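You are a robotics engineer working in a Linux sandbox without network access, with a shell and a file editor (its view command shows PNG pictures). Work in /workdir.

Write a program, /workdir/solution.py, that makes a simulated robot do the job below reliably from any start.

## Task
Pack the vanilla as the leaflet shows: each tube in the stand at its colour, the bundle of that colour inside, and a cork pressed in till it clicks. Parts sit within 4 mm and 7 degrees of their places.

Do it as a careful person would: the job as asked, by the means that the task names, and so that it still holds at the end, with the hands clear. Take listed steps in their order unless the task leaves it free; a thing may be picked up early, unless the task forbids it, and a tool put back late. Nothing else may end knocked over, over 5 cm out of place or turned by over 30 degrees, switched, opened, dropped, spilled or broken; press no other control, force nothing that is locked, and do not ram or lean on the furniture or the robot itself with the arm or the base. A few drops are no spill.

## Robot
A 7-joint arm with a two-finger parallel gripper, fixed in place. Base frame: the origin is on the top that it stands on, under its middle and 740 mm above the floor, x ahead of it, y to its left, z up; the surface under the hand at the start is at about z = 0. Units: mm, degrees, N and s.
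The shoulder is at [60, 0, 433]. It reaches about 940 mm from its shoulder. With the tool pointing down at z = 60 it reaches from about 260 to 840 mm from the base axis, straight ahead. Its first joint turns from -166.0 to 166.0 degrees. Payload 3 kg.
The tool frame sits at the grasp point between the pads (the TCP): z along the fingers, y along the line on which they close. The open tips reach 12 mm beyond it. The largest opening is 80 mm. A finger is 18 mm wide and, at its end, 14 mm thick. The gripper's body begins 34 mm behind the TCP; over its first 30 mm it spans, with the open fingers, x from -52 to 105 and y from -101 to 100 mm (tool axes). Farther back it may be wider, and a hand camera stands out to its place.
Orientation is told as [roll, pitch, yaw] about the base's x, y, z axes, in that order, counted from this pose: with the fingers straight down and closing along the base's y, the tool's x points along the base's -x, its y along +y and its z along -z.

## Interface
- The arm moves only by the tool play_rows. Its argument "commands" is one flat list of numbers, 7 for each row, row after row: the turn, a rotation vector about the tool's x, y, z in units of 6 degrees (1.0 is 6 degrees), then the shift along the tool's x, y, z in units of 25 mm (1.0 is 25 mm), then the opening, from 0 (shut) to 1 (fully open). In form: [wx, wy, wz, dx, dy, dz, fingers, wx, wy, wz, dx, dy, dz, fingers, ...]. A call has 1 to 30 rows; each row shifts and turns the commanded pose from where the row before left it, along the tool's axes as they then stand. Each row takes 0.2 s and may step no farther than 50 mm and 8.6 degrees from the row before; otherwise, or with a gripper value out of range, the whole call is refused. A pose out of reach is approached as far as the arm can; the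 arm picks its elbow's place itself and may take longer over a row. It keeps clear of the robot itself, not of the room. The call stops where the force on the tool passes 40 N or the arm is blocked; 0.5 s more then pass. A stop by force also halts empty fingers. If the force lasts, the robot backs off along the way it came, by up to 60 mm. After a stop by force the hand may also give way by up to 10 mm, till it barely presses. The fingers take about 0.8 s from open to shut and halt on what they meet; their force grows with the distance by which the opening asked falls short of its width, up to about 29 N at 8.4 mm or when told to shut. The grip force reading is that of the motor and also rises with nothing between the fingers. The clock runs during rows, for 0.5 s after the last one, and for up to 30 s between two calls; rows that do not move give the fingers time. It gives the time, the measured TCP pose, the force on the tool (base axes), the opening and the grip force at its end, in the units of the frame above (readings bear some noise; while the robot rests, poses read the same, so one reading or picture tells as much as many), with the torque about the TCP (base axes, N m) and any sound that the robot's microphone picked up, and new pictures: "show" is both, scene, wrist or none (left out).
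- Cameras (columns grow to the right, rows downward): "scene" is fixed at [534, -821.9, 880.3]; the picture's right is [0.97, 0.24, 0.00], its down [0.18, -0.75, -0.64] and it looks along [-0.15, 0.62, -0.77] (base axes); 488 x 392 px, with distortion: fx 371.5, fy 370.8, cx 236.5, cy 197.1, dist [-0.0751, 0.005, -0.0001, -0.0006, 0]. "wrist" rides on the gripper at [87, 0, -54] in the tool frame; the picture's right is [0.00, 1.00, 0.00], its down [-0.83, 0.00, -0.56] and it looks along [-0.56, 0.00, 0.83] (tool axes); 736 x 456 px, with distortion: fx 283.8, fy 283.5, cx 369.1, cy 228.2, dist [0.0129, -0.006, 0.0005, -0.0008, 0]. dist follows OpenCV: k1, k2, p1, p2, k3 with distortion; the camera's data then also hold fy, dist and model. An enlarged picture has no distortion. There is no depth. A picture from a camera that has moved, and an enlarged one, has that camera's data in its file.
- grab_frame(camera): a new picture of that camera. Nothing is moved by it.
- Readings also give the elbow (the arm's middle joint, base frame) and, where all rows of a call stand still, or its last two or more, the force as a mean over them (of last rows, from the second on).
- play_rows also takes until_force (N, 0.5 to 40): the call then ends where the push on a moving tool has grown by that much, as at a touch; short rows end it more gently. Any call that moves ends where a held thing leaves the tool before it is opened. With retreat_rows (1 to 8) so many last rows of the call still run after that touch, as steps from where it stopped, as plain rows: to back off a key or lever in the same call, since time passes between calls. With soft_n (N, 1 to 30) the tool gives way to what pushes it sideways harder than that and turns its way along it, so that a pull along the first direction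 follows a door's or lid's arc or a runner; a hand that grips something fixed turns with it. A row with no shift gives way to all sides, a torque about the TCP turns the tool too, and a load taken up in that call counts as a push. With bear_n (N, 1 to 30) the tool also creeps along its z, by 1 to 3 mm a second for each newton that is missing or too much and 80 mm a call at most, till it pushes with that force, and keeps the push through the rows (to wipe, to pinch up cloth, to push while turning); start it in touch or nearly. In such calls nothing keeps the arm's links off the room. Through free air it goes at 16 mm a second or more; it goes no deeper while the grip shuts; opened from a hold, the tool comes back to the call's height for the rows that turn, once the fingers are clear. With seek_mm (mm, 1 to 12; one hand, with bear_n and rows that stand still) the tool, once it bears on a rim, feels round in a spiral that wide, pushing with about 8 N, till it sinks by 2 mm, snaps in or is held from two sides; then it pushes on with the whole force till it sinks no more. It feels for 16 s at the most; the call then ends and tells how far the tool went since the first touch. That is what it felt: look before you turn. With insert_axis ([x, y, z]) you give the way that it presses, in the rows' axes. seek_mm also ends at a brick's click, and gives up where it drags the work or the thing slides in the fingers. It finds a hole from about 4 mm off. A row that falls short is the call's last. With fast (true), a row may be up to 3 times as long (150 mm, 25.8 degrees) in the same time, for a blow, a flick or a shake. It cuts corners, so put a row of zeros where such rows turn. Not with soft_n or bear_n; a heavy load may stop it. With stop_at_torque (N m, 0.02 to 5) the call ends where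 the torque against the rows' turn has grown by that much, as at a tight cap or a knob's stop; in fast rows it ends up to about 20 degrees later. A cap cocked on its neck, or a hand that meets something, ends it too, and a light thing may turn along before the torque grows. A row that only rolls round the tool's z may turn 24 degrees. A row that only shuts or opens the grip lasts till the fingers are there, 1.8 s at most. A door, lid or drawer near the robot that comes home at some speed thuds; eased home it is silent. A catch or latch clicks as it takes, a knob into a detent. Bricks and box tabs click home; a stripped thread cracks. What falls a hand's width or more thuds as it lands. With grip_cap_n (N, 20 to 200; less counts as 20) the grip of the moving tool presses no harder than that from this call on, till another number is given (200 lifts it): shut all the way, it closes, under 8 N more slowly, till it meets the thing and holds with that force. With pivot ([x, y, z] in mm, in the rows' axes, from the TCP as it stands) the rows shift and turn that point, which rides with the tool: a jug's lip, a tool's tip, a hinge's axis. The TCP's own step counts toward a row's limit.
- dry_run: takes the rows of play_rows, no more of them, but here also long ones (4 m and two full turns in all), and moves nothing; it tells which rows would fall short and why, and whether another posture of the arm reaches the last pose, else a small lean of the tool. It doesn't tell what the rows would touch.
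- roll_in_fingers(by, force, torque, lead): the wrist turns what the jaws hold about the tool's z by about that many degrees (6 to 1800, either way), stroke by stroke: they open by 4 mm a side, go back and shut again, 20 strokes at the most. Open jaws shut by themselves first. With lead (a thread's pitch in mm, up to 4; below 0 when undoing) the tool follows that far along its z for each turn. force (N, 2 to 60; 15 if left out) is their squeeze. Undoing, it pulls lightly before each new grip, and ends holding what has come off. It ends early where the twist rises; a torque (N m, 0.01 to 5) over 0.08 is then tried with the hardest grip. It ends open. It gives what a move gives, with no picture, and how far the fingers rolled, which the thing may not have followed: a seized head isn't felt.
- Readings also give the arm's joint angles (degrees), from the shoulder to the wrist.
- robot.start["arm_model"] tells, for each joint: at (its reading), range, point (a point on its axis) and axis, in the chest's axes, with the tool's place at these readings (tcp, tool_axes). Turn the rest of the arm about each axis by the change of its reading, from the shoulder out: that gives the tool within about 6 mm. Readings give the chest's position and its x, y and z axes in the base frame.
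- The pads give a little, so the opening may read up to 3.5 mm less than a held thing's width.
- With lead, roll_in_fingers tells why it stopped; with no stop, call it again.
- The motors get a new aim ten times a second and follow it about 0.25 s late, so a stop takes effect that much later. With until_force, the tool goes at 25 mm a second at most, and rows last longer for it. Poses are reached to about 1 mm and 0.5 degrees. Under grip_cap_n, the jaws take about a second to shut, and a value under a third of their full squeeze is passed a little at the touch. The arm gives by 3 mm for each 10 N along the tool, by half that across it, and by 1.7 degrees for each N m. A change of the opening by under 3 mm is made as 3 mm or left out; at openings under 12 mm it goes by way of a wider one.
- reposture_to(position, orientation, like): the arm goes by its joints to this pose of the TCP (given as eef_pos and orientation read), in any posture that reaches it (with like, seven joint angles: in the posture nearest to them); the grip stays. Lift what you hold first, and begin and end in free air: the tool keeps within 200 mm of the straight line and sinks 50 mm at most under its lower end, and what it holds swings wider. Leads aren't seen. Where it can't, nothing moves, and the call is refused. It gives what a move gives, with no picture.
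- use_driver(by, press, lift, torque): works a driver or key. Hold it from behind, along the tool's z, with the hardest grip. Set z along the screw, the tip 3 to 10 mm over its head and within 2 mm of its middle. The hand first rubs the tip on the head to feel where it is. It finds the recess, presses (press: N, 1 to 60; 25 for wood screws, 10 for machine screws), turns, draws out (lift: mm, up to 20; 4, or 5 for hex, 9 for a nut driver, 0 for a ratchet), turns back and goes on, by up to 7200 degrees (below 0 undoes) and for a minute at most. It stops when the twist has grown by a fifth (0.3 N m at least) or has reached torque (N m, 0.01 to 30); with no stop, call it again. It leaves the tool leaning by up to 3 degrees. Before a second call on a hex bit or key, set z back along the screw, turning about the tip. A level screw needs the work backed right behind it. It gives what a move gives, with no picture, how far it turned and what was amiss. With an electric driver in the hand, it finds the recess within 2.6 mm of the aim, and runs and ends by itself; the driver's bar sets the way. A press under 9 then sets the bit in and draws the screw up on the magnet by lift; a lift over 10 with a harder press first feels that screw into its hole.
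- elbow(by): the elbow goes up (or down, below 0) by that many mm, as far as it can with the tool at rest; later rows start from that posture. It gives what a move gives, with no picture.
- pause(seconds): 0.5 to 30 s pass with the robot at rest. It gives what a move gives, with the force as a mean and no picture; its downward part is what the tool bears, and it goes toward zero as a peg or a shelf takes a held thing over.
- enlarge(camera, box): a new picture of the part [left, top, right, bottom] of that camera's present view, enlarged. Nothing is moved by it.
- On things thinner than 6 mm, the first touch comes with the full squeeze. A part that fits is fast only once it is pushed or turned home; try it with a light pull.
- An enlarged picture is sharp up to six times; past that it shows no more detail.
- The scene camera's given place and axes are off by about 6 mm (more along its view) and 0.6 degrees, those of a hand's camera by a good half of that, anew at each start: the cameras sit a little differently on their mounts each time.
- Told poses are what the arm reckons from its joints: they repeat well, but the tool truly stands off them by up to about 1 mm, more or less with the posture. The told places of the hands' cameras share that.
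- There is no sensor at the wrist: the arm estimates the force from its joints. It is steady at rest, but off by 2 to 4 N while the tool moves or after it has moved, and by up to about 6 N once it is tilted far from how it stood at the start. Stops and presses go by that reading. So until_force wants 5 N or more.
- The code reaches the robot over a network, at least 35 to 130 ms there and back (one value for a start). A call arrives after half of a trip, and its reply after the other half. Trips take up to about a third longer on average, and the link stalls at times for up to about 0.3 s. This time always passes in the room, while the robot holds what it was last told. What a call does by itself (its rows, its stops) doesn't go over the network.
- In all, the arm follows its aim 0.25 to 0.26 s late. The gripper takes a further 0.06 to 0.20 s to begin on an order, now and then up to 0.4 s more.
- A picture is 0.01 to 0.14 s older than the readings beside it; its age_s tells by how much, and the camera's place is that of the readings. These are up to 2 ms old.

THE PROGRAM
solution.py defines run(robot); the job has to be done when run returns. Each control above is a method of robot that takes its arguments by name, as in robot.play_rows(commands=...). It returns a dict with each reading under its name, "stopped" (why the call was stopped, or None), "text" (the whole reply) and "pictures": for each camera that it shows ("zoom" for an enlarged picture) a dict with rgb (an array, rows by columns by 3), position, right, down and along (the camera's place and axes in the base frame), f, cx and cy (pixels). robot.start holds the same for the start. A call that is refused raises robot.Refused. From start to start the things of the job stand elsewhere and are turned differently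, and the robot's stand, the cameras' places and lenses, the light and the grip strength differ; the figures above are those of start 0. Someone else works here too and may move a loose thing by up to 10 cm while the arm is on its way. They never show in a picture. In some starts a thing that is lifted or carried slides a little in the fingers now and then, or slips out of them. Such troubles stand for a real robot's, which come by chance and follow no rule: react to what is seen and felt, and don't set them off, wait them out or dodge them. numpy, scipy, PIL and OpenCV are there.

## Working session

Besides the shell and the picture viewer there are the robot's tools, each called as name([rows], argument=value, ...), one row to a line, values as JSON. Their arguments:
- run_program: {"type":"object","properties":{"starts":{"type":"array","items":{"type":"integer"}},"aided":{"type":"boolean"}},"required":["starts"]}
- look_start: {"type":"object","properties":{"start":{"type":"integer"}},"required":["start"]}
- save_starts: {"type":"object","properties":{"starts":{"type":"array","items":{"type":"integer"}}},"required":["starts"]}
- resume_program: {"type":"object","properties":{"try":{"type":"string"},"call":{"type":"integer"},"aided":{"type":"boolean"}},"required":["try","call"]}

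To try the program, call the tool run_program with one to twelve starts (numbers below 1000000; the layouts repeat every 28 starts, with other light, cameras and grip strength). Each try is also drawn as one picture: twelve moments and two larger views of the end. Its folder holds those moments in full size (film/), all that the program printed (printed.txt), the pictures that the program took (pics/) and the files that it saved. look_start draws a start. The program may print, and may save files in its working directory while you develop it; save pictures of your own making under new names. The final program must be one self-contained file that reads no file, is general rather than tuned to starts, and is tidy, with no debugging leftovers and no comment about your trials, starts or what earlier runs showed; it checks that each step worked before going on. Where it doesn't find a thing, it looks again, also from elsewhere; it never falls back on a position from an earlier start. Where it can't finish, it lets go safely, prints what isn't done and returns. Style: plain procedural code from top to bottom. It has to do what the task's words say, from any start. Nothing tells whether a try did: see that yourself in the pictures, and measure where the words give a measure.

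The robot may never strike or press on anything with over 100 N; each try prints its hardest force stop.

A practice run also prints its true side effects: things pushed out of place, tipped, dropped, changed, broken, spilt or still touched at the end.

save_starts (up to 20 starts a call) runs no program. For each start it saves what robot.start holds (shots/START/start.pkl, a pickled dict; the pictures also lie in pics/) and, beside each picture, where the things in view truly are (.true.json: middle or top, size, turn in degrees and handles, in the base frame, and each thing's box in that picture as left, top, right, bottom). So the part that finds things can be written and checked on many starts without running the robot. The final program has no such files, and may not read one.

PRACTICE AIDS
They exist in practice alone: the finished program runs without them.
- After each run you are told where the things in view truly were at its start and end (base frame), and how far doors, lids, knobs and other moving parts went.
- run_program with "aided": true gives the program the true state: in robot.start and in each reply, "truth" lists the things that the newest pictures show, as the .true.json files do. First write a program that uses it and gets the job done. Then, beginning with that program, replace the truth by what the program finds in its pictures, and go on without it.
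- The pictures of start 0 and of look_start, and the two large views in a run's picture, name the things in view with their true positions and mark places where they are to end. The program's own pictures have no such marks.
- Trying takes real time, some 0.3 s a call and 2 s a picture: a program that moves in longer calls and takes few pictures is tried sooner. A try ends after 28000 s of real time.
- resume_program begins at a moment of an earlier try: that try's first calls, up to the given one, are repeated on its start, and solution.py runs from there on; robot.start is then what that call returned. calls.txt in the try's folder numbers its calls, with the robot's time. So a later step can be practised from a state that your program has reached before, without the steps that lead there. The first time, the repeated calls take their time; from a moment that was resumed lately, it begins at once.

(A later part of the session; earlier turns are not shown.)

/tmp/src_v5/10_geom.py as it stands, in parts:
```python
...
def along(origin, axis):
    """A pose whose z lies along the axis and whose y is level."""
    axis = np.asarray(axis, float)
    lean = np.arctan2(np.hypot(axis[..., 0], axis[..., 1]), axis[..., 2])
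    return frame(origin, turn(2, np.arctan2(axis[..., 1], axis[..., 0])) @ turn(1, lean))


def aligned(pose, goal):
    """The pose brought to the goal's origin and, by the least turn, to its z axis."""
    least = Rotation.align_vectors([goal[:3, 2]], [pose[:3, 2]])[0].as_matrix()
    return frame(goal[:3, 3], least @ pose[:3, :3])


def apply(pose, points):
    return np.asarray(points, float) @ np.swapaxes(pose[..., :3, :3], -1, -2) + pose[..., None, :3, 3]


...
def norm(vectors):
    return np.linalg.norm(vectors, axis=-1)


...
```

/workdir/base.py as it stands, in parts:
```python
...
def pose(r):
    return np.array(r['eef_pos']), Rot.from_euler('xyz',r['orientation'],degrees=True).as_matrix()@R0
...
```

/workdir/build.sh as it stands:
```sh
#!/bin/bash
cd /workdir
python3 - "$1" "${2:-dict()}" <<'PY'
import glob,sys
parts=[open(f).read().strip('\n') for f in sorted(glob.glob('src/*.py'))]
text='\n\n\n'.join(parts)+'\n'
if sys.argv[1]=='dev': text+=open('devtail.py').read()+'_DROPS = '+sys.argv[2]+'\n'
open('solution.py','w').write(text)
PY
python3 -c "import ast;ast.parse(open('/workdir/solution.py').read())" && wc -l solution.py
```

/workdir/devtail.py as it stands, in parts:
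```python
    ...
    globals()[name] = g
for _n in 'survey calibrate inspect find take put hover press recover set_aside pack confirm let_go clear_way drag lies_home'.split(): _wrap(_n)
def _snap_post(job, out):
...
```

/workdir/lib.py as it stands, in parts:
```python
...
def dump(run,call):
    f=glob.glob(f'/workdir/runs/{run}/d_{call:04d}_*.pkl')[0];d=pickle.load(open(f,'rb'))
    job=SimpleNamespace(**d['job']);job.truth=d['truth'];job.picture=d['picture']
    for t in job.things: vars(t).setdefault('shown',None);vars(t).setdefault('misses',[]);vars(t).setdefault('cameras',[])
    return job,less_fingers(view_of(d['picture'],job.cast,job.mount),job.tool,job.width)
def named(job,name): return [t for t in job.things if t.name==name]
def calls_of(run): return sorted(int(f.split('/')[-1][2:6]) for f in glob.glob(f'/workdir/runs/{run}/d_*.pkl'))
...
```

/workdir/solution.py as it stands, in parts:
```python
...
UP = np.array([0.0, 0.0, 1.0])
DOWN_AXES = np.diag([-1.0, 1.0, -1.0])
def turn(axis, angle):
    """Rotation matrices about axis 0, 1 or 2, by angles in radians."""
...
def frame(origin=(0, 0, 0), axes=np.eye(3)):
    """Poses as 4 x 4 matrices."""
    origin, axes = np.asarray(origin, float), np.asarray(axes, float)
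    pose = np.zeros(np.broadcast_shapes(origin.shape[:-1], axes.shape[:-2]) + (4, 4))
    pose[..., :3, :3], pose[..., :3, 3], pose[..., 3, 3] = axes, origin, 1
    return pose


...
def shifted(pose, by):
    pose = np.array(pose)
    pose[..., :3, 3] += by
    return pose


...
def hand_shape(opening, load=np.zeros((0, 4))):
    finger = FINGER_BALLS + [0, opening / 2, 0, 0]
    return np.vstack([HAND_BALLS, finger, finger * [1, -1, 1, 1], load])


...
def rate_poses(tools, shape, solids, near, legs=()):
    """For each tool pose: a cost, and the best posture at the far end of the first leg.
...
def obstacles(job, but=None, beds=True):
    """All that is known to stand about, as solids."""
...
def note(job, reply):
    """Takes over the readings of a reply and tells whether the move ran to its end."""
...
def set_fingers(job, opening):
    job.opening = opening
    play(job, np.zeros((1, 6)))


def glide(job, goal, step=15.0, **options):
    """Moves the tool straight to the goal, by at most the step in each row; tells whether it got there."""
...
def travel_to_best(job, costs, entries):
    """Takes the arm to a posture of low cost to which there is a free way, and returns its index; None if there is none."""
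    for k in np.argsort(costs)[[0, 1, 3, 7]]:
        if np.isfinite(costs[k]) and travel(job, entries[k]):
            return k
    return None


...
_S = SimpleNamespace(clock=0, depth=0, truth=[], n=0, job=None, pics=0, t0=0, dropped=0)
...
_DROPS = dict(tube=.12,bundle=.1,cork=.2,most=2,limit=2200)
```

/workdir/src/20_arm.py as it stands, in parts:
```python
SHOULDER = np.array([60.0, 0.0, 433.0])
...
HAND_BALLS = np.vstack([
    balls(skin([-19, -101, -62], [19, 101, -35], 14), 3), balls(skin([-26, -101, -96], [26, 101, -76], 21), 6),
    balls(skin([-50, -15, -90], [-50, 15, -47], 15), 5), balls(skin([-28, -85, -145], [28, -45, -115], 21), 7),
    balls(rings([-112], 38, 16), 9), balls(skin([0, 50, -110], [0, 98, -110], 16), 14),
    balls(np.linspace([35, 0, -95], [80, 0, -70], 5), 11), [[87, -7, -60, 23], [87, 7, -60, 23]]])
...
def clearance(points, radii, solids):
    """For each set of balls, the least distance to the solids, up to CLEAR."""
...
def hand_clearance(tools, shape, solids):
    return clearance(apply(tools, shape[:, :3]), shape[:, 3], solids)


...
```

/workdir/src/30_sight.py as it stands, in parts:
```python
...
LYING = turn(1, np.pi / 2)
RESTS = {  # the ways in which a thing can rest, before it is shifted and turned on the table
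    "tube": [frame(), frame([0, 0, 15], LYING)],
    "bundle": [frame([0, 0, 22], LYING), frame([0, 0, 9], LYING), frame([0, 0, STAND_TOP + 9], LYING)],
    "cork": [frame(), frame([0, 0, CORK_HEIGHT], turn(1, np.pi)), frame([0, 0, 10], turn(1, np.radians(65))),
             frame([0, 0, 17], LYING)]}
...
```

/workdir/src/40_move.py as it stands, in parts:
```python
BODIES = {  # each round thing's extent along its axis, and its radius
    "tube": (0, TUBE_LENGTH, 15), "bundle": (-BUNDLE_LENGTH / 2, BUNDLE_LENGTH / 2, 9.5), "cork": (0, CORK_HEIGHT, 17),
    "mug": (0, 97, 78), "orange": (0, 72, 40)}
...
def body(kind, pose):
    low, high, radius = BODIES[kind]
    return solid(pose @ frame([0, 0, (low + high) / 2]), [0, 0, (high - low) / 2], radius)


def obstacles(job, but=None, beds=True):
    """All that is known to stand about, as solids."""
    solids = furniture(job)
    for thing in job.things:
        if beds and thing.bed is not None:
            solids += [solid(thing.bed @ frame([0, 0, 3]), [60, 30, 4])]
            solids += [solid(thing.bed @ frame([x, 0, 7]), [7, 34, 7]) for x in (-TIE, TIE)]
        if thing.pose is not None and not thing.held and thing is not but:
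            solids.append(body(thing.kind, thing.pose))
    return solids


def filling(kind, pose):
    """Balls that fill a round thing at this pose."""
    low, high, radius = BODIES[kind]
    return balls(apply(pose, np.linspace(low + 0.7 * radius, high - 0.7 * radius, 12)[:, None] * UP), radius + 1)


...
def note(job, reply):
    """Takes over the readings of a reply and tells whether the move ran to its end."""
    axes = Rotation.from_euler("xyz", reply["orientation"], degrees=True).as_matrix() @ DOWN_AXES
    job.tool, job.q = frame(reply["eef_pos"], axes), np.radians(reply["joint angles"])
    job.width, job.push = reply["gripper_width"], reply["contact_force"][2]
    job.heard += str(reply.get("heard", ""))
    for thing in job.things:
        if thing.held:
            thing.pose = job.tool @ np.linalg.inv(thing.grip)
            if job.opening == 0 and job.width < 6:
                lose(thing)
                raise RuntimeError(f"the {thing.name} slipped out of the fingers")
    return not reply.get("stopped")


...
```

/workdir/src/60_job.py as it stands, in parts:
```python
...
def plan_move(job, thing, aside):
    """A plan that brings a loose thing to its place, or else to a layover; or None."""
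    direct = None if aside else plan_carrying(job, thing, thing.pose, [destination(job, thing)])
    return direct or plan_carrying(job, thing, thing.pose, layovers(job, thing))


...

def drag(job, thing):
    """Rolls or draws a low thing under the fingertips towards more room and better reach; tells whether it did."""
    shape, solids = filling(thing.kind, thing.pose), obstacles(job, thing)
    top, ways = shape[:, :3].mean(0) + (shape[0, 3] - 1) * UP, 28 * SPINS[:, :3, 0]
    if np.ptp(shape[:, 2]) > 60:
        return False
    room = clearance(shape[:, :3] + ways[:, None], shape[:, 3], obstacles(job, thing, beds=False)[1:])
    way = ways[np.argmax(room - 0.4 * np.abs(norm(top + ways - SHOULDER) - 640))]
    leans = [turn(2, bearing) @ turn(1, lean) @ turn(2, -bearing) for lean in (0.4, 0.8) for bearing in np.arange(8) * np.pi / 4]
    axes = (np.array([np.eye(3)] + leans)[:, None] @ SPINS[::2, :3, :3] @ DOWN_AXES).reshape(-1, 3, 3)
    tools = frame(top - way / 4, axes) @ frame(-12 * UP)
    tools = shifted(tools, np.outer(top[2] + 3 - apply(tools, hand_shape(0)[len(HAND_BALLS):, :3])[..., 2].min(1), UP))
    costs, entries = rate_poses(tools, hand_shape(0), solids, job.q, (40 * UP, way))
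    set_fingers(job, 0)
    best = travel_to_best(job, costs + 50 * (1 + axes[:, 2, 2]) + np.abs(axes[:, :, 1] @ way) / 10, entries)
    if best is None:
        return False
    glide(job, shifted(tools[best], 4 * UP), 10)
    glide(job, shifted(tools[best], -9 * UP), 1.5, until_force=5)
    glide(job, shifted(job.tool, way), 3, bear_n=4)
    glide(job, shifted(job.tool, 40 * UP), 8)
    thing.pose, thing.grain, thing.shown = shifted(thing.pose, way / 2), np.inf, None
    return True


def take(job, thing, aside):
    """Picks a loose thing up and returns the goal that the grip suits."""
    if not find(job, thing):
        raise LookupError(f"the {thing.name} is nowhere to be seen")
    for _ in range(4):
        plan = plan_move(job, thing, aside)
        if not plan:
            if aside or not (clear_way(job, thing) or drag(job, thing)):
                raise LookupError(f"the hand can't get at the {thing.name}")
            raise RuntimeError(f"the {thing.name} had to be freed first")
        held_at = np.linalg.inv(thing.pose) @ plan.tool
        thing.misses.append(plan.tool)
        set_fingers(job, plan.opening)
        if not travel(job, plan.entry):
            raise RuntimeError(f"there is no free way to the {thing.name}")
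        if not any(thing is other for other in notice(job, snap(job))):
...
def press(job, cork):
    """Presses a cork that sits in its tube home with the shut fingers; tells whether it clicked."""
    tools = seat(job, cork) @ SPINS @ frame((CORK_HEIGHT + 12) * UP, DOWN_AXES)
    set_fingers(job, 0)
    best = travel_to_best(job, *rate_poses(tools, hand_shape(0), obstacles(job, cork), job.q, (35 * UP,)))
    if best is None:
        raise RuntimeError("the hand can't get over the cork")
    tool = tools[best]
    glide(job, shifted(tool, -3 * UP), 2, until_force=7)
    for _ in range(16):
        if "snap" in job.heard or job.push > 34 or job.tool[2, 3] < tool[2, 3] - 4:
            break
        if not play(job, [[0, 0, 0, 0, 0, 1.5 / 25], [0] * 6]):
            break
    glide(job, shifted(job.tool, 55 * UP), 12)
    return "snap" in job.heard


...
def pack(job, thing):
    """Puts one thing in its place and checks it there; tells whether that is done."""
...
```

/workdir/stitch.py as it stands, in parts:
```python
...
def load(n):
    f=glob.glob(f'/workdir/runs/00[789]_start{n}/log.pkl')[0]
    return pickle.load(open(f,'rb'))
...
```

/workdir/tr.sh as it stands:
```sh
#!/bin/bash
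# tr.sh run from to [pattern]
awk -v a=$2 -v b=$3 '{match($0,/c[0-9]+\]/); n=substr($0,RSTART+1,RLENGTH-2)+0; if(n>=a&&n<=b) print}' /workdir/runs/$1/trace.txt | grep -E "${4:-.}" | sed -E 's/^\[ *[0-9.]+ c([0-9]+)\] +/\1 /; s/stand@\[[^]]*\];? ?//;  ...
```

```bash
cd /workdir; a=$(grep -n "TEST DROP" runs/022_start73/trace.txt | head -1 | sed -E 's/.* c([0-9]+)\].*/\1/'); W=220 ./tr.sh 022_start73 $a $((a+95)) 'plan_move|^.{0,40}take.*RAISED|!|notice|drag|clear_way|glide' | sed -E 's/(red|green|blue) (tube|bundle)@[^;]*;? ?//g; s/cork@[^;]*;? ?//g; s/stopped in row//; s/the force on the tool changed by as much as was asked/touch/' | head -48; echo; ./tr.sh 022_start73 $((a+95)) 999 'notice.*yellow bundle' | sed -E 's/^([0-9]+).*(yellow bundle@[^;]*).*/\1 \2/; s/yellow bundle//' | tr '\n' ' '
```

```text
197 !TEST DROP yellow bundle [551.5,-212.2,364.5]
201 notice  yellow bundle@[530,-96,22] e[2.1,-13.1,14
205 notice  yellow bundle@[527,-83,9]
205 plan_move yellow bundle None
205 clear_way yellow bundle
205 plan_move yellow bundle None
205 drag yellow bundle
212 glide  True to [523.8,-87.5,40.9] off [-0.3,0.6,0.5] push 1.1 w 0.0
213 !play_rows stopped:  10: touch heard: None F [3.1,0.2,2.5] pos [525.2,-88.2,31.6] w 0.0
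213 glide  False to [523.8,-87.5,27.9] off [1.4,-0.7,3.7] push 2.5 w 0.0
214 glide  True to [552.6,-82.4,31.6] off [-2.7,1.8,-4.3] push 0.5 w 0.0
215 glide  True to [549.9,-80.6,67.3] off [-0.4,0.4,-0.8] push 2.9 w 0.0
215 take yellow bundle RAISED RuntimeError('the yellow bundle had to be freed first')
216 glide  True to [549.5,-80.2,116.5] off [-0.4,0.3,0] push 2.1 w 0.0
226 notice  yellow bundle@[530,-80,9]
226 plan_move yellow bundle None
226 clear_way yellow bundle
226 plan_move yellow bundle None
226 drag yellow bundle
235 glide  True to [526.8,-85.1,42.5] off [-0.4,0.5,-0.5] push 1.5 w 0.0
236 !play_rows stopped:  10: touch heard: None F [1.7,0.1,3] pos [527.3,-86,31.4] w 0.0
236 glide  False to [526.8,-85.1,29.5] off [0.5,-0.9,1.9] push 3.0 w 0.0
237 glide  True to [554.7,-80.2,31.4] off [-1.2,1.7,-4.8] push 1.6 w 0.0
238 glide  True to [553.5,-78.5,66.6] off [-0.2,0.1,-0.3] push 1.9 w 0.0
238 take yellow bundle RAISED RuntimeError('the yellow bundle had to be freed first')
239 glide  True to [553.3,-78.4,116.3] off [0.6,0.3,-0.4] push 0.0 w 0.0
244 notice  yellow bundle@[530,-81,9]
244 plan_move yellow bundle None
244 clear_way yellow bundle
244 plan_move yellow bundle None
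244 drag yellow bundle
249 glide  True to [526.7,-85.4,42.5] off [-0.4,0.8,0] push 1.5 w 0.0
250 !play_rows stopped:  9: touch heard: None F [1,-1,2.1] pos [526.1,-86,31.7] w 0.0
250 glide  False to [526.7,-85.4,29.5] off [-0.6,-0.6,2.2] push 2.1 w 0.0
251 glide  True to [553.5,-80.2,31.7] off [-1.5,1.6,-4.8] push 2.8 w 0.0
252 glide  True to [552,-78.6,66.9] off [0.5,-0.2,0] push 1.7 w 0.0
252 take yellow bundle RAISED RuntimeError('the yellow bundle had to be freed first')
253 glide  True to [552.5,-78.8,116.9] off [-0.1,0.5,0.1] push 1.9 w 0.0
257 notice  yellow bundle@[533,-77,9]
257 plan_move yellow bundle None
257 clear_way yellow bundle
257 plan_move yellow bundle None
257 drag yellow bundle
261 glide  True to [529.4,-82,42.5] off [0.2,-0.5,-0.6] push 3.3 w 0.0
262 glide  True to [529.4,-82,29.5] off [0,-0.2,1.9] push 5.0 w 0.0
263 glide  True to [556.8,-76.4,31.4] off [-0.9,1.8,-5.2] push 1.7 w 0.0
264 glide  True to [555.9,-74.6,66.2] off [-0.2,-0.2,0.1] push 1.4 w 0.0
264 take yellow bundle RAISED RuntimeError('the yellow bundle had to be freed first')

299 @[533,-75,9] 311 @[536,-74,9] 326 @[534,-74,9] 353 @[537,-72,9] 366 @[538,-69,9] 381 @[538,-68,9] 401 @[540,-67,9] 418 @[540,-67,9] 431 @[541,-63,9] 454 @[541,-64,9] 457 @[542,-64,9] 465 @[543,-64,9] e[1.6,-0.7,1] 487 @[543,-64,9] e[1.6,-0.7,1] 491 @[543,-64,9] e[1.6,-0.7,1] 496 @[543,-64,9] e[1.6,-0.7,1] 523 @[543,-64,9] e[1.6,-0.7,1] 545 @[543,-64,9] e[1.6,-0.7,1] 558 @[543,-64,9] e[1.6,-0.7,1] 565 @[543,-64,9] e[1.6,-0.7,1] 569 @[543,-64,9] e[1.6,-0.7,1] 572 @[543,-64,9] e[1.6,-0.7,1] 575 @[543,-64,9] e[1.6,-0.7,1] 600 @[543,-64,9] e[1.6,-0.7,1] 603 @[543,-64,9] e[1.6,-0.7,1] 607 @[543,-64,9] e[1.6,-0.7,1] 610 @[543,-64,9] e[1.6,-0.7,1] 614 @[543,-64,9] e[1.6,-0.7,1] 625 @[543,-64,9] e[1.6,-0.7,1] 658 @[543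,-64,9] e[1.6,-0.7,1] 709 @[543,-64,9] e[1.6,-0.7,1] 723 @[543,-64,9] e[1.6,-0.7,1] 727 @[543,-64,9] e[1.6,-0.7,1] 762 @[543,-64,9] e[1.6,-0.7,1] 
```

View /workdir/runs/022_start73/film.png

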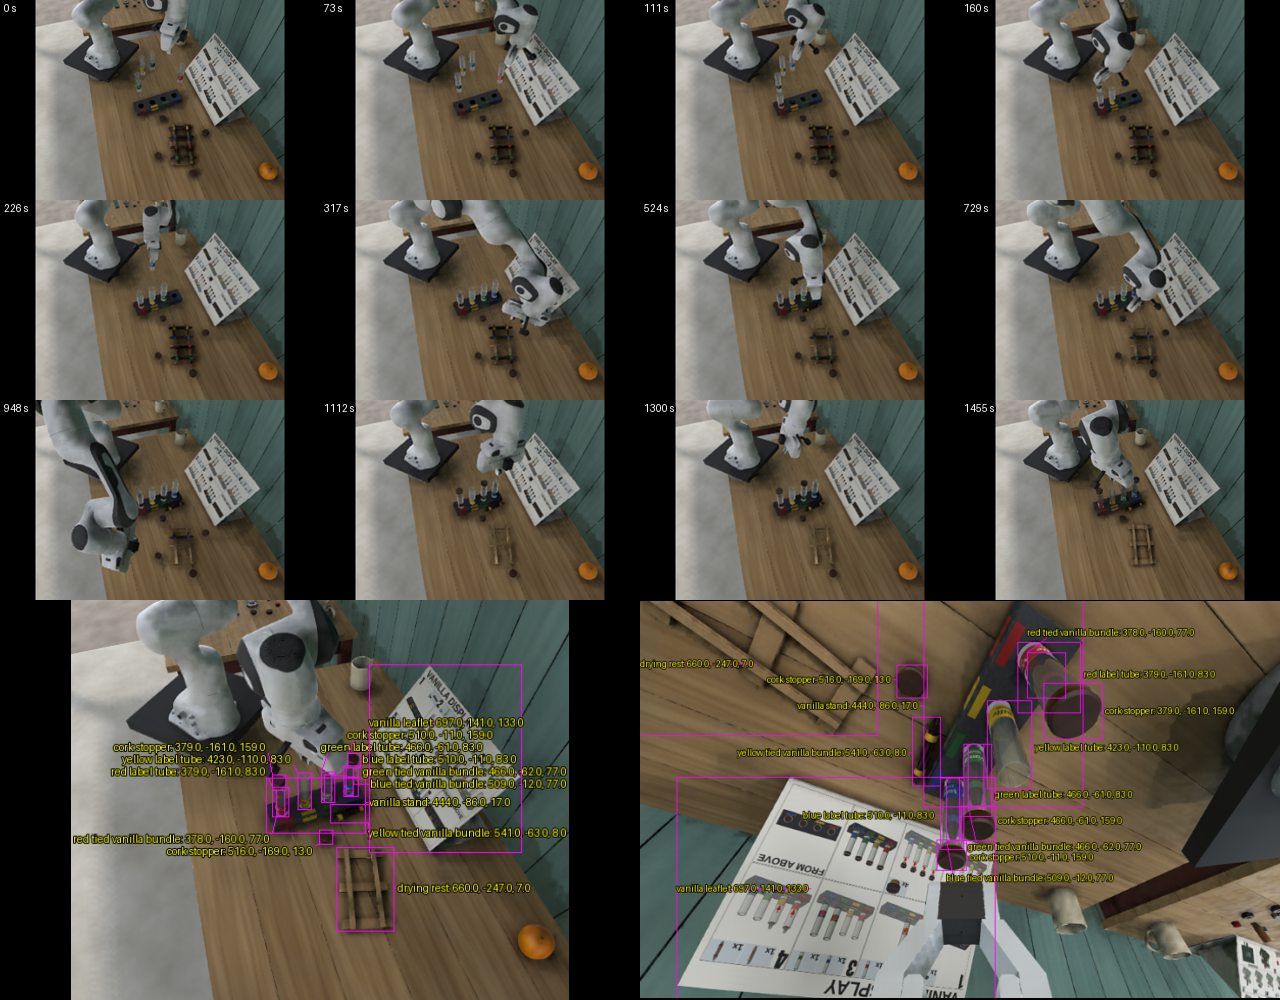

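```bash
cd /workdir; export OMP_NUM_THREADS=1 OPENBLAS_NUM_THREADS=1
cat > exp.sh <<'E'
#!/bin/bash
# exp.sh dumpfile script.py : dev build whose run is experiment(job)
cd /workdir; ./build.sh dev "dict(resume='$1',limit=500)" >/dev/null
cat >> solution.py <<P
def _resume(robot):
    job = _S.job = SimpleNamespace(**_pickle.load(open(_DROPS['resume'], 'rb'))['job'], robot=robot)
    for t in job.things: t.drop = -1
    note(job, robot.start); job.opening = job.width
    experiment(job)
P
cat $2 >> solution.py
E
chmod +x exp.sh
cat > /tmp/x1.py <<'E'
def true_at(job, name):
    job.robot.grab_frame(camera="scene")
    return [(t['centre'], t['yaw']) for t in _S.truth if 'yellow' in t['name'] and 'bundle' in t['name']]
def experiment(job):
    t = [t for t in job.things if t.name == 'yellow bundle'][0]
    axis = t.pose[:3, 2]; way = np.cross(axis, UP); way *= np.sign(way @ (t.pose[:3, 3] - job.stand.pose[:3, 3]))
    print('gap', way @ (t.pose[:3, 3] - job.stand.pose[:3, 3]) - 38, true_at(job, 0))
    set_fingers(job, 0)
    for lean, back, force in ((.25, 0, 4), (.25, 0, 10), (.6, 5, 5)):
        c = np.array(true_at(job, 0)[0][0], float)
        axes = Rotation.from_rotvec(np.cross(UP, way) * lean).as_matrix() @ turn(2, np.arctan2(way[1], way[0]) + np.array([0, np.pi])) @ DOWN_AXES
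        tools = frame(c + 12 * UP - (back + 9 * np.cos(lean)) * way + 9 * np.sin(lean) * UP, axes) @ frame(-12 * UP)
        costs, entries = rate_poses(tools, hand_shape(0), obstacles(job, t), job.q, (40 * UP, 30 * way))
        k = travel_to_best(job, costs, entries)
        if k is None: print('no way', lean); continue
        glide(job, shifted(tools[k], 4 * UP), 10)
        glide(job, shifted(tools[k], -12 * UP), 1.5, until_force=force + 2)
        s = f'lean {lean} back {back} force {force} sank {tools[k][2,3] - job.tool[2,3]:.1f} {true_at(job, 0)}'
        for _ in range(3):
            glide(job, shifted(job.tool, 10 * way), 3, bear_n=force)
            s += f' | {tools[k][2,3] - job.tool[2,3]:.1f} F{job.push} {true_at(job, 0)}'
        glide(job, shifted(job.tool, 40 * UP), 8)
        print(s, '| end', true_at(job, 0))
E
./exp.sh /workdir/runs/022_start73/d_0205_snap.pkl /tmp/x1.py; grep -n "^20[4-6] " runs/022_start73/calls.txt
```

```text
204:204 350.5 s play_rows
205:205 350.6 s grab_frame
206:206 363.8 s play_rows
```

resume_program(try="022_start73", call=207, aided=true)

```text
start 73: the program ran to its end; ended at 367 s after 3 calls; force stops 0; side effects: none; picture: runs/023_start73/film.png
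truly, at the start (base frame, mm): vanilla stand middle [444.0, -86.0, 17.0], turned 49.0 degrees; red label tube middle [490.0, 121.0, 75.0], turned -20.0 degrees; red tied vanilla bundle middle [673.0, -270.0, 22.0], turned -61.0 degrees; yellow label tube middle [256.0, 72.0, 75.0], turned 118.0 degrees; yellow tied vanilla bundle middle [622.0, -179.0, 22.0], turned -61.0 degrees; green label tube middle [303.0, -56.0, 75.0], turned -93.0 degrees; green tied vanilla bundle middle [698.0, -315.0, 22.0], turned -61.0 degrees; blue label tube middle [288.0, 140.0, 75.0], turned 169.0 degrees; blue tied vanilla bundle middle [647.0, -224.0, 22.0], turned -61.0 degrees; cork stopper middle [747.0, -144.0, 13.0], turned -166.0 degrees; cork stopper middle [587.0, -363.0, 13.0], turned 77.0 degrees; cork stopper middle [516.0, -169.0, 13.0], turned -36.0 degrees; cork stopper middle [764.0, -362.0, 13.0], turned -53.0 degrees; vanilla leaflet middle [697.0, 141.0, 133.0], turned -45.0 degrees
truly, at the end (base frame, mm): vanilla stand middle [444.0, -86.0, 17.0], turned 49.0 degrees; red label tube middle [378.0, -161.0, 83.0], turned -68.0 degrees; red tied vanilla bundle middle [378.0, -159.0, 77.0], turned -119.0 degrees; yellow label tube middle [423.0, -110.0, 83.0], turned 142.0 degrees; yellow tied vanilla bundle middle [541.0, -86.0, 8.0], turned -22.0 degrees; green label tube middle [466.0, -61.0, 83.0], turned 4.0 degrees; green tied vanilla bundle middle [698.0, -315.0, 22.0], turned -61.0 degrees; blue label tube middle [509.0, -12.0, 83.0], turned -143.0 degrees; blue tied vanilla bundle middle [647.0, -224.0, 22.0], turned -61.0 degrees; cork stopper middle [747.0, -144.0, 13.0], turned -166.0 degrees; cork stopper middle [587.0, -363.0, 13.0], turned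 77.0 degrees; cork stopper middle [516.0, -172.0, 13.0], turned -35.0 degrees; cork stopper middle [764.0, -362.0, 13.0], turned -53.0 degrees; drying rest middle [660.0, -247.0, 7.0], turned -61.0 degrees; vanilla leaflet middle [697.0, 141.0, 133.0], turned -45.0 degrees
gap 36.295768248309074 [([541.0, -86.0, 8.0], -22.0)]
CRASH ~~~~~~~~^^^^^^^^^^^^^^^
  File "solution.py", line 1530, in _resume
    experiment(job)
    ~~~~~~~~~~^^^^^
  File "solution.py", line 1544, in experiment
    k = travel_to_best(job, costs, entries)
  File "solution.py", line 768, in travel_to_best
    for k in np.argsort(costs)[[0, 1, 3, 7]]:
             ~~~~~~~~~~~~~~~~~^^^^^^^^^^^^^^
IndexError: index 3 is out of bounds for axis 0 with size 2

clock 366.6 calls 3 pictures 2 MB 107
```

```bash
cd /workdir; sed -i 's/np.argsort(costs)\[\[0, 1, 3, 7\]\]/np.argsort(costs)[:7:2]/' src/40_move.py
python3 - <<'E'
s=open('/tmp/x1.py').read()
s=s.replace("    axis = t.pose[:3, 2];","    (c, yaw), = true_at(job, 0); t.pose = frame(c, turn(2, np.radians(yaw + 90)) @ LYING)\n    axis = t.pose[:3, 2];")
open('/tmp/x1.py','w').write(s)
E
./exp.sh /workdir/runs/022_start73/d_0205_snap.pkl /tmp/x1.py
```

```text
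(no output)
```

resume_program(try="022_start73", call=207, aided=true)

```text
start 73: the program ran to its end; ended at 409 s after 47 calls; force stops 0; side effects: none; picture: runs/024_start73/film.png
truly, at the start (base frame, mm): vanilla stand middle [444.0, -86.0, 17.0], turned 49.0 degrees; red label tube middle [490.0, 121.0, 75.0], turned -20.0 degrees; red tied vanilla bundle middle [673.0, -270.0, 22.0], turned -61.0 degrees; yellow label tube middle [256.0, 72.0, 75.0], turned 118.0 degrees; yellow tied vanilla bundle middle [622.0, -179.0, 22.0], turned -61.0 degrees; green label tube middle [303.0, -56.0, 75.0], turned -93.0 degrees; green tied vanilla bundle middle [698.0, -315.0, 22.0], turned -61.0 degrees; blue label tube middle [288.0, 140.0, 75.0], turned 169.0 degrees; blue tied vanilla bundle middle [647.0, -224.0, 22.0], turned -61.0 degrees; cork stopper middle [747.0, -144.0, 13.0], turned -166.0 degrees; cork stopper middle [587.0, -363.0, 13.0], turned 77.0 degrees; cork stopper middle [516.0, -169.0, 13.0], turned -36.0 degrees; cork stopper middle [764.0, -362.0, 13.0], turned -53.0 degrees; vanilla leaflet middle [697.0, 141.0, 133.0], turned -45.0 degrees
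truly, at the end (base frame, mm): vanilla stand middle [444.0, -86.0, 17.0], turned 49.0 degrees; red label tube middle [378.0, -161.0, 83.0], turned -68.0 degrees; red tied vanilla bundle middle [378.0, -159.0, 77.0], turned -119.0 degrees; yellow label tube middle [423.0, -110.0, 83.0], turned 142.0 degrees; yellow tied vanilla bundle middle [554.0, -93.0, 8.0], turned -19.0 degrees; green label tube middle [466.0, -61.0, 83.0], turned 4.0 degrees; green tied vanilla bundle middle [698.0, -315.0, 22.0], turned -61.0 degrees; blue label tube middle [509.0, -12.0, 83.0], turned -143.0 degrees; blue tied vanilla bundle middle [647.0, -224.0, 22.0], turned -61.0 degrees; cork stopper middle [747.0, -144.0, 13.0], turned -166.0 degrees; cork stopper middle [587.0, -363.0, 13.0], turned 77.0 degrees; cork stopper middle [516.0, -172.0, 13.0], turned -35.0 degrees; cork stopper middle [764.0, -362.0, 13.0], turned -53.0 degrees; drying rest middle [660.0, -247.0, 7.0], turned -61.0 degrees; vanilla leaflet middle [697.0, 141.0, 133.0], turned -45.0 degrees
gap 51.4287198579775 [([541.0, -86.0, 8.0], -22.0)]
lean 0.25 back 0 force 4 sank 3.6 [([541.0, -86.0, 8.0], -22.0)] | 5.1 F1.7 [([540.0, -86.0, 8.0], -22.0)] | 7.7 F3.6 [([541.0, -86.0, 8.0], -22.0)] | 10.3 F1.7 [([540.0, -86.0, 8.0], -22.0)] | end [([540.0, -86.0, 8.0], -22.0)]
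lean 0.25 back 0 force 10 sank 3.5 [([540.0, -86.0, 8.0], -22.0)] | 4.8 F10.4 [([542.0, -87.0, 9.0], -22.0)] | 7.2 F6.8 [([542.0, -86.0, 9.0], -22.0)] | 12.6 F2.3 [([542.0, -87.0, 8.0], -21.0)] | end [([542.0, -87.0, 8.0], -21.0)]
lean 0.6 back 5 force 5 sank 3.7 [([542.0, -87.0, 8.0], -21.0)] | 3.8 F9.6 [([549.0, -90.0, 8.0], -25.0)] | 3.0 F9.3 [([556.0, -93.0, 9.0], -19.0)] | 5.6 F2.6 [([554.0, -93.0, 8.0], -19.0)] | end [([554.0, -93.0, 8.0], -19.0)]
clock 408.7 calls 47 pictures 20 MB 110
```

```bash
cd /workdir; export OMP_NUM_THREADS=1 OPENBLAS_NUM_THREADS=1; python3 - <<'E'
f='src/60_job.py';s=open(f).read()
a=s.index('def drag(');b=s.index('def take(')
s=s[:a]+'''def crowding(job, points, solids):
    """How badly a thing that fills these points lies: near to tall things, out of good reach or near the table's edge."""
    x, y, _ = apply(np.linalg.inv(job.leaflet.pose), points).mean(0)
    astray = max(0, abs(norm(points.mean(0) - SHOULDER) - 640) - 100, abs(x) - 520, -540 - y)
    return astray / 100 + sum(min(1, (one[3] + one[4])[2] / 150) * np.exp(-3 - clearance(points[:, None], 150.0, [one]) / 50).mean()
                              for one in solids)


def strokes(job, thing):
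    """Pushes for which a thing has room, as (the point pushed, its way), the most useful first; a push at one end swings it."""
    shape, solids, rated = filling(thing.kind, thing.pose), obstacles(job, thing)[1:], []
    points, axis = shape[:, :3], thing.pose[:3, 2]
    tightest = min(0, clearance(points, shape[:, 3], solids)) - 1.5
    for end, step in itertools.product((0,) if thing.kind == "cork" else (0, 1, -1), range(24)):
        way = 55 * turn(2, np.arctan2(axis[1], axis[0]) + step * np.pi / 12)[:, 0]
        moves = way + np.outer(0.7 * end * np.linspace(-1, 1, len(points)) - 0.55 * abs(end), way - (way @ axis) * axis)
        if all(clearance(points + share * moves, shape[:, 3], solids) > tightest for share in (0.3, 0.6, 1)):
            cost = crowding(job, points + moves, solids) + job.chance.uniform(0, 0.03)
            rated.append((cost, points.mean(0) + 0.4 * end * (points[-1] - points[0]), way))
    return [stroke[1:] for stroke in sorted(rated, key=lambda stroke: stroke[0])]


def push(job, thing):
    """Pushes a thing that the hand can't grip to a better place, with the shut fingers; tells whether it did."""
    itself, shape = [body(thing.kind, thing.pose)], hand_shape(0)
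    leans = [turn(2, bearing) @ turn(1, lean) @ turn(2, -bearing) for lean in (0.3, 0.6) for bearing in np.arange(8) * np.pi / 4]
    set_fingers(job, 0)
    for point, way in strokes(job, thing):
        heading = turn(2, np.arctan2(way[1], way[0]))
        axes = (heading @ np.array([np.eye(3)] + leans)[:, None] @ turn(2, np.arange(4) * np.pi / 2) @ DOWN_AXES).reshape(-1, 3, 3)
        behind = point - np.outer(np.arange(0, 130, 2), heading[:, 0])
        start = behind[np.argmax(clearance(behind[:, None], 0.0, itself) > 11)]
        starts = start + np.array(list(itertools.product((0, -7), (0, 5, -5), (0,)))) @ heading.T
        tools = (frame(starts[:, None], axes) @ frame(-12 * UP)).reshape(-1, 4, 4)
        level = max(0, point[2] - BODIES[thing.kind][2]) + 4
        tools = shifted(tools, np.outer(level - apply(tools, shape[len(HAND_BALLS):, :3])[..., 2].min(1), UP))
        tools = tools[hand_clearance(tools, shape, itself) > 1]
        costs, entries = rate_poses(tools, shape, obstacles(job, thing), job.q, (45 * UP, way))
        best = travel_to_best(job, costs + 20 * (1 + tools[:, 2, 2]), entries)
        if best is not None:
            glide(job, tools[best], 3, until_force=7)
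            glide(job, shifted(job.tool, 1.1 * way), 3, until_force=8)
            glide(job, shifted(job.tool, 45 * UP - 0.1 * way), 8)
            thing.pose, thing.grain, thing.shown = shifted(thing.pose, 0.7 * way), np.inf, None
            return True
    return False


'''+s[b:]
s=s.replace('or drag(job, thing)','or push(job, thing)')
s=s.replace('job.push > 34','job.load > 34')
open(f,'w').write(s)
f='src/40_move.py';s=open(f).read()
s=s.replace('job.width, job.push =','job.width, job.load =')
s=s.replace('''def obstacles(job, but=None, beds=True):''','''def obstacles(job, but=None):''').replace('if beds and thing.bed is not None','if thing.bed is not None')
open(f,'w').write(s)
s=open('devtail.py').read().replace('clear_way drag','clear_way push').replace('{job.push}','{job.load}');open('devtail.py','w').write(s)
E
sed -i 's/job\.load/job.bearing/; s/job\.width, job\.load/job.width, job.bearing/' src/*.py devtail.py; sed -i 's/job\.bearing/job.thrust/g' src/*.py devtail.py; grep -n "thrust" src/*.py
cat > tpush.py <<'E'
# offline: drop a thing at random near the stand; how many predicted pushes till it can be gripped?
import sys; sys.path.insert(0,'/workdir')
import lib,copy
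from lib import *
from multiprocessing import Pool
def one(a):
    run,c,name,k=a;job,_=dump(run,c);rng=np.random.default_rng(k);t=[x for x in named(job,name) if not x.placed][0];t.bed=None;t.held=False
    for _ in range(200):
        side=rng.choice([-1,1]);yaw=rng.normal(0,.15) if k%2 else rng.uniform(0,6.3)
        rest=RESTS[t.kind][1 if t.kind=='bundle' else 2]
        t.pose=job.stand.pose@frame([rng.uniform(-140,140),side*(48+abs(rng.normal(0,30))),0],turn(2,yaw))@rest
        s=filling(t.kind,t.pose)
        if clearance(s[:,:3],s[:,3],obstacles(job,t)[1:])>-1.4: break
    log=f"{run[9:]} {apply(np.linalg.inv(job.stand.pose),[t.pose[:3,3]])[0][:2].round()} yaw {np.degrees(yaw)%180:.0f}:";M=[]
    lib.set_fingers=lambda *a:0;lib.glide=lambda *a,**k:True
    lib.travel=lambda job,q:True
    old=lib.strokes
    def gen(job,t):
        for s in old(job,t): M.append(s);yield s
    lib.strokes=gen
    try:
      for n in range(7):
        if plan_move(job,t,False): return n,log+' grip'
        P=t.pose.copy();t0=time.time();M.clear()
        if not lib.push(job,t): return 9,log+f' STUCK {len(M)}'
        point,way=M[-1];ax=P[:3,2];s=(point-filling(t.kind,P)[:,:3].mean(0))@ax;e=np.sign(s)*(abs(s)>10)
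        perp=way-(way@ax)*ax;a_=P[:3,3]+ax*50+way+(.7*e*.9-.55*abs(e))*perp;b_=P[:3,3]-ax*50+way+(-.7*e*.9-.55*abs(e))*perp
        t.pose=aligned(P,along((a_+b_)/2,(a_-b_)/norm(a_-b_)))
        log+=f" e{e:.0f}/{np.degrees(np.arccos(np.clip(way@ax/55,-1,1))):.0f}#{len(M)}({time.time()-t0:.0f}s)"
      return 8,log+' ...'
    finally: lib.strokes=old
if __name__=='__main__':
    def last(run,name):
        for c in calls_of(run):
            d=pickle.load(open(glob.glob(f'runs/{run}/d_{c:04d}_*')[0],'rb'))['job']['things']
            if sum(t.placed for t in d)>=(5 if 'bundle' in name else 9): return c
    name=sys.argv[1];runs=['022_start73','022_start67','022_start68','022_start69','022_start70','022_start75','022_start76','021_start65']
    A=[(r,c,name,k+10*j) for j,r in enumerate(runs) for c in [last(r,name)] for k in range(int(sys.argv[2]))]
    with Pool(2) as p: R=p.map(one,A,1)
    print(np.bincount([r[0] for r in R]))
    for n,l in R:
        if n>1: print(l)
E
time timeout 570 python3 tpush.py 'yellow bundle' 4
```

```text
src/40_move.py:52:    job.width, job.thrust = reply["gripper_width"], reply["contact_force"][2]
src/60_job.py:257:        if "snap" in job.heard or job.thrust > 34 or job.tool[2, 3] < tool[2, 3] - 4:
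[16  6  4  2  1  0  0  0  0  3]
67 [ 28. -63.] yaw 12: e0/15#13(1s) e-1/45#6(1s) grip
67 [ -9. -76.] yaw 164: e1/180#12(1s) e-1/150#5(1s) grip
68 [-120.  -75.] yaw 148: e1/105#8(1s) e1/30#13(1s) e0/30#2(1s) e-1/90#1(0s) grip
68 [ 59. -99.] yaw 13: e1/90#17(1s) e1/75#16(2s) e1/30#7(1s) grip
68 [-104. -118.] yaw 2: e0/15#22(2s) e0/0#17(1s) STUCK 39
69 [107. -60.] yaw 3: STUCK 41
69 [114.  49.] yaw 175: e-1/15#24(2s) e-1/150#30(3s) e0/0#22(2s) e-1/0#31(3s) e-1/45#42(4s) STUCK 46
76 [ 48. -80.] yaw 3: e0/165#4(0s) e-1/135#12(1s) grip
65 [ -3. -71.] yaw 170: e1/165#12(1s) e0/105#1(0s) grip
65 [-65.  57.] yaw 7: e-1/15#8(1s) e0/15#3(1s) e0/30#1(0s) grip
real	2m5.101s
user	3m46.289s
sys	0m2.124s
```

```bash
cd /workdir; export OMP_NUM_THREADS=1 OPENBLAS_NUM_THREADS=1; python3 - <<'E'
def sub(f,a,b,n=1):
    s=open(f).read(); assert s.count(a)==n,(f,a,s.count(a)); open(f,'w').write(s.replace(a,b))
f='src/60_job.py'
sub(f,'for lean in (0.3, 0.6) for bearing in np.arange(8) * np.pi / 4]','for lean in (0.25, 0.55, 0.9) for bearing in np.arange(12) * np.pi / 6]')
sub(f,'''@ turn(2, np.arange(4) * np.pi / 2) @ DOWN_AXES''','''@ turn(2, np.arange(8) * np.pi / 4) @ DOWN_AXES''')
sub(f,'''        starts = start + np.array(list(itertools.product((0, -7), (0, 5, -5), (0,)))) @ heading.T
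''','''        starts = start + np.array([[0, 0, 0], [-8, 0, 0], [-5, 6, 0], [-5, -6, 0]]) @ heading.T
''')
E
time timeout 570 python3 tpush.py 'yellow bundle' 4
```

```text
[16  7  3  0  2  1  0  0  1  2]
67 [ 28. -63.] yaw 12: e0/15#13(4s) e-1/45#6(2s) grip
68 [-120.  -75.] yaw 148: e1/105#8(2s) e1/15#5(1s) e1/30#1(1s) e-1/105#1(1s) grip
68 [-104. -118.] yaw 2: e-1/150#5(1s) e-1/165#1(0s) e-1/150#1(1s) e1/15#2(1s) e-1/150#1(1s) e1/30#1(1s) e1/150#1(1s) ...
69 [107. -60.] yaw 3: e1/165#35(9s) e1/135#33(10s) STUCK 50
69 [114.  49.] yaw 175: e-1/15#24(7s) e-1/165#25(8s) e0/180#27(7s) e1/165#16(4s) e0/90#2(1s) grip
70 [-34. -63.] yaw 16: e0/135#8(2s) e1/45#1(0s) grip
76 [ 48. -80.] yaw 3: STUCK 51
76 [-80.  59.] yaw 8: e1/135#9(2s) e-1/45#4(1s) grip
65 [-65.  57.] yaw 7: e1/15#14(4s) e0/0#14(3s) e0/0#9(3s) e1/0#12(3s) grip
real	2m49.993s
user	4m55.437s
sys	0m7.522s
```

```bash
cd /workdir; python3 - <<'E'
def sub(f,a,b,n=1):
    s=open(f).read(); assert s.count(a)==n,(f,a,s.count(a)); open(f,'w').write(s.replace(a,b))
f='src/60_job.py'
sub(f,'for lean in (0.25, 0.55, 0.9)','for lean in (0.3, 0.6, 0.9)')
sub(f,'''start + np.array([[0, 0, 0], [-8, 0, 0], [-5, 6, 0], [-5, -6, 0]]) @ heading.T''','''start + np.array(list(itertools.product((0, -7), (0, 5, -5), (0,)))) @ heading.T''')
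sub(f,'''        tools = tools[hand_clearance(tools, shape, itself) > 1]
''','''        tools = tools[hand_clearance(tools, shape, obstacles(job)) > 1]
        tools = tools[::len(tools) // 400 + 1]
''')
E
cat > /tmp/x2.py <<'E'
def true_at(job):
    job.robot.grab_frame(camera="scene")
    return [(t['centre'], t['yaw']) for t in _S.truth if 'yellow' in t['name'] and 'bundle' in t['name']]
def experiment(job):
    global strokes
    t = [t for t in job.things if t.name == 'yellow bundle'][0]
    real = strokes
    for local, end in (([-60, 0, 0], 0), ([0, 44, 0], 0)):
        (c, yaw), = true_at(job); t.pose = frame(c, turn(2, np.radians(yaw + 90)) @ LYING)
        way = job.stand.pose[:3, :3] @ local
        if local[1]: way = way / 44 * (-apply(np.linalg.inv(job.stand.pose), [c])[0][1] - 52) / 1.1
        else: way = -t.pose[:3, 2] * np.sign(t.pose[:3, 2] @ job.stand.pose[:3, 0]) * 45
        for o in job.things:
            if o.kind == 'cork' and norm(o.pose[:3, 3] - [516, -169, 0]) < 20 and not local[1]: way = way * 0
        if norm(way) > 1:
            strokes = lambda job, t: [(np.array(c, float), way)]
            print('setup', push(job, t), true_at(job))
    strokes = real
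    (c, yaw), = true_at(job); t.pose = frame(c, turn(2, np.radians(yaw + 90)) @ LYING)
    print('local', apply(np.linalg.inv(job.stand.pose), [c])[0].round(), yaw + 90 - 49)
    print(pack(job, t))
E
./exp.sh /workdir/runs/022_start73/d_0205_snap.pkl /tmp/x2.py
```

```text
(no output)
```

resume_program(try="022_start73", call=207, aided=true)

```text
start 73: the program ran to its end; ended at 468 s after 52 calls; force stops 0; side effects: none; picture: runs/025_start73/film.png
truly, at the start (base frame, mm): vanilla stand middle [444.0, -86.0, 17.0], turned 49.0 degrees; red label tube middle [490.0, 121.0, 75.0], turned -20.0 degrees; red tied vanilla bundle middle [673.0, -270.0, 22.0], turned -61.0 degrees; yellow label tube middle [256.0, 72.0, 75.0], turned 118.0 degrees; yellow tied vanilla bundle middle [622.0, -179.0, 22.0], turned -61.0 degrees; green label tube middle [303.0, -56.0, 75.0], turned -93.0 degrees; green tied vanilla bundle middle [698.0, -315.0, 22.0], turned -61.0 degrees; blue label tube middle [288.0, 140.0, 75.0], turned 169.0 degrees; blue tied vanilla bundle middle [647.0, -224.0, 22.0], turned -61.0 degrees; cork stopper middle [747.0, -144.0, 13.0], turned -166.0 degrees; cork stopper middle [587.0, -363.0, 13.0], turned 77.0 degrees; cork stopper middle [516.0, -169.0, 13.0], turned -36.0 degrees; cork stopper middle [764.0, -362.0, 13.0], turned -53.0 degrees; vanilla leaflet middle [697.0, 141.0, 133.0], turned -45.0 degrees
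truly, at the end (base frame, mm): vanilla stand middle [444.0, -86.0, 17.0], turned 49.0 degrees; red label tube middle [378.0, -161.0, 83.0], turned -68.0 degrees; red tied vanilla bundle middle [378.0, -159.0, 77.0], turned -119.0 degrees; yellow label tube middle [423.0, -110.0, 83.0], turned 142.0 degrees; yellow tied vanilla bundle middle [422.0, -110.0, 77.0], turned -105.0 degrees; green label tube middle [466.0, -61.0, 83.0], turned 4.0 degrees; green tied vanilla bundle middle [698.0, -315.0, 22.0], turned -61.0 degrees; blue label tube middle [509.0, -12.0, 83.0], turned -143.0 degrees; blue tied vanilla bundle middle [647.0, -224.0, 22.0], turned -61.0 degrees; cork stopper middle [747.0, -144.0, 13.0], turned -166.0 degrees; cork stopper middle [587.0, -363.0, 13.0], turned 77.0 degrees; cork stopper middle [516.0, -172.0, 13.0], turned -35.0 degrees; cork stopper middle [764.0, -362.0, 13.0], turned -53.0 degrees; drying rest middle [660.0, -247.0, 7.0], turned -61.0 degrees; vanilla leaflet middle [697.0, 141.0, 133.0], turned -45.0 degrees
setup False [([541.0, -86.0, 8.0], -22.0)]
local [ 64. -72.   8.] 19.0
Setback: the yellow bundle had to be freed first.
True
clock 468.1 calls 52 pictures 9 MB 320
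```

```bash
cd /workdir; for r in runs/01[3-9]_* runs/02[12]_*; do [ -f $r/trace.txt ] && awk -v r=${r#runs/} '/TEST DROP/{d=NR} /(glide|travel|set_fingers)/{if($0!~/RAISED/){p2=p1;p1=$0}} /RAISED.*slipped/{if(NR-d>6 && NR-l>6){print r, substr($0,1,75), "| prev:", substr(p1,16,90)}; l=NR}' $r/trace.txt; done | sed -E 's/ +/ /g; s/RAISED RuntimeError//' | cut -c1-200; W=200 ./tr.sh 022_start68 1 999 'refused' | head -5
```

```text
016_start1 [ 597.4 c329] travel ('the cork slipped out of t | prev: glide True to [147.9, -720.0, 84.8] off [0.1, 0.0, 0.9] push -0.1 w 32.8 (0.0s)
016_start1 [1048.6 c622] glide ('the cork slipped out of the | prev: set_fingers 0 -> 32.8 (0.0s)
016_start5 [ 204.6 c114] glide ('the green tube slipped out o | prev: set_fingers 0 -> 29.1 (0.0s)
017_start12 [1224.8 c769] travel ('the cork slipped out of t | prev: travel True qerr 1.0 tool [32.0, -444.0, 62.0] w 32.7 (0.3s)
017_start17 [ 329.9 c187] travel ('the red bundle slipped ou | prev: glide True to [676.2, -274.6, 87.8] off [-0.4, -0.3, -0.3] push -1.6 w 18.0 (0.0s)
022_start70 [ 323.4 c191] glide ('the yellow bundle slipped ou | prev: set_fingers 0 -> 17.9 (0.0s)
80 !refused reposture_to [-50,13,75,161,139,-20,-139] -> [-50,4,53,161,94,-2,-148] it found no way there; nothing moved
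317 !refused reposture_to [3,-23,12,118,-1,83,74] -> [42,-59,6,112,19,68,94] it found no way there; nothing moved
324 !refused reposture_to [0,-45,37,118,-49,124,-35] -> [28,-59,46,124,-18,114,9] it found no way there; nothing moved
326 !refused reposture_to [37,-43,36,120,-34,126,8] -> [28,-59,46,124,-18,114,9] it found no way there; nothing moved
326 !refused reposture_to [37,-43,36,120,-34,126,8] -> [34,-48,39,121,-29,122,8] it found no way there; nothing moved
```

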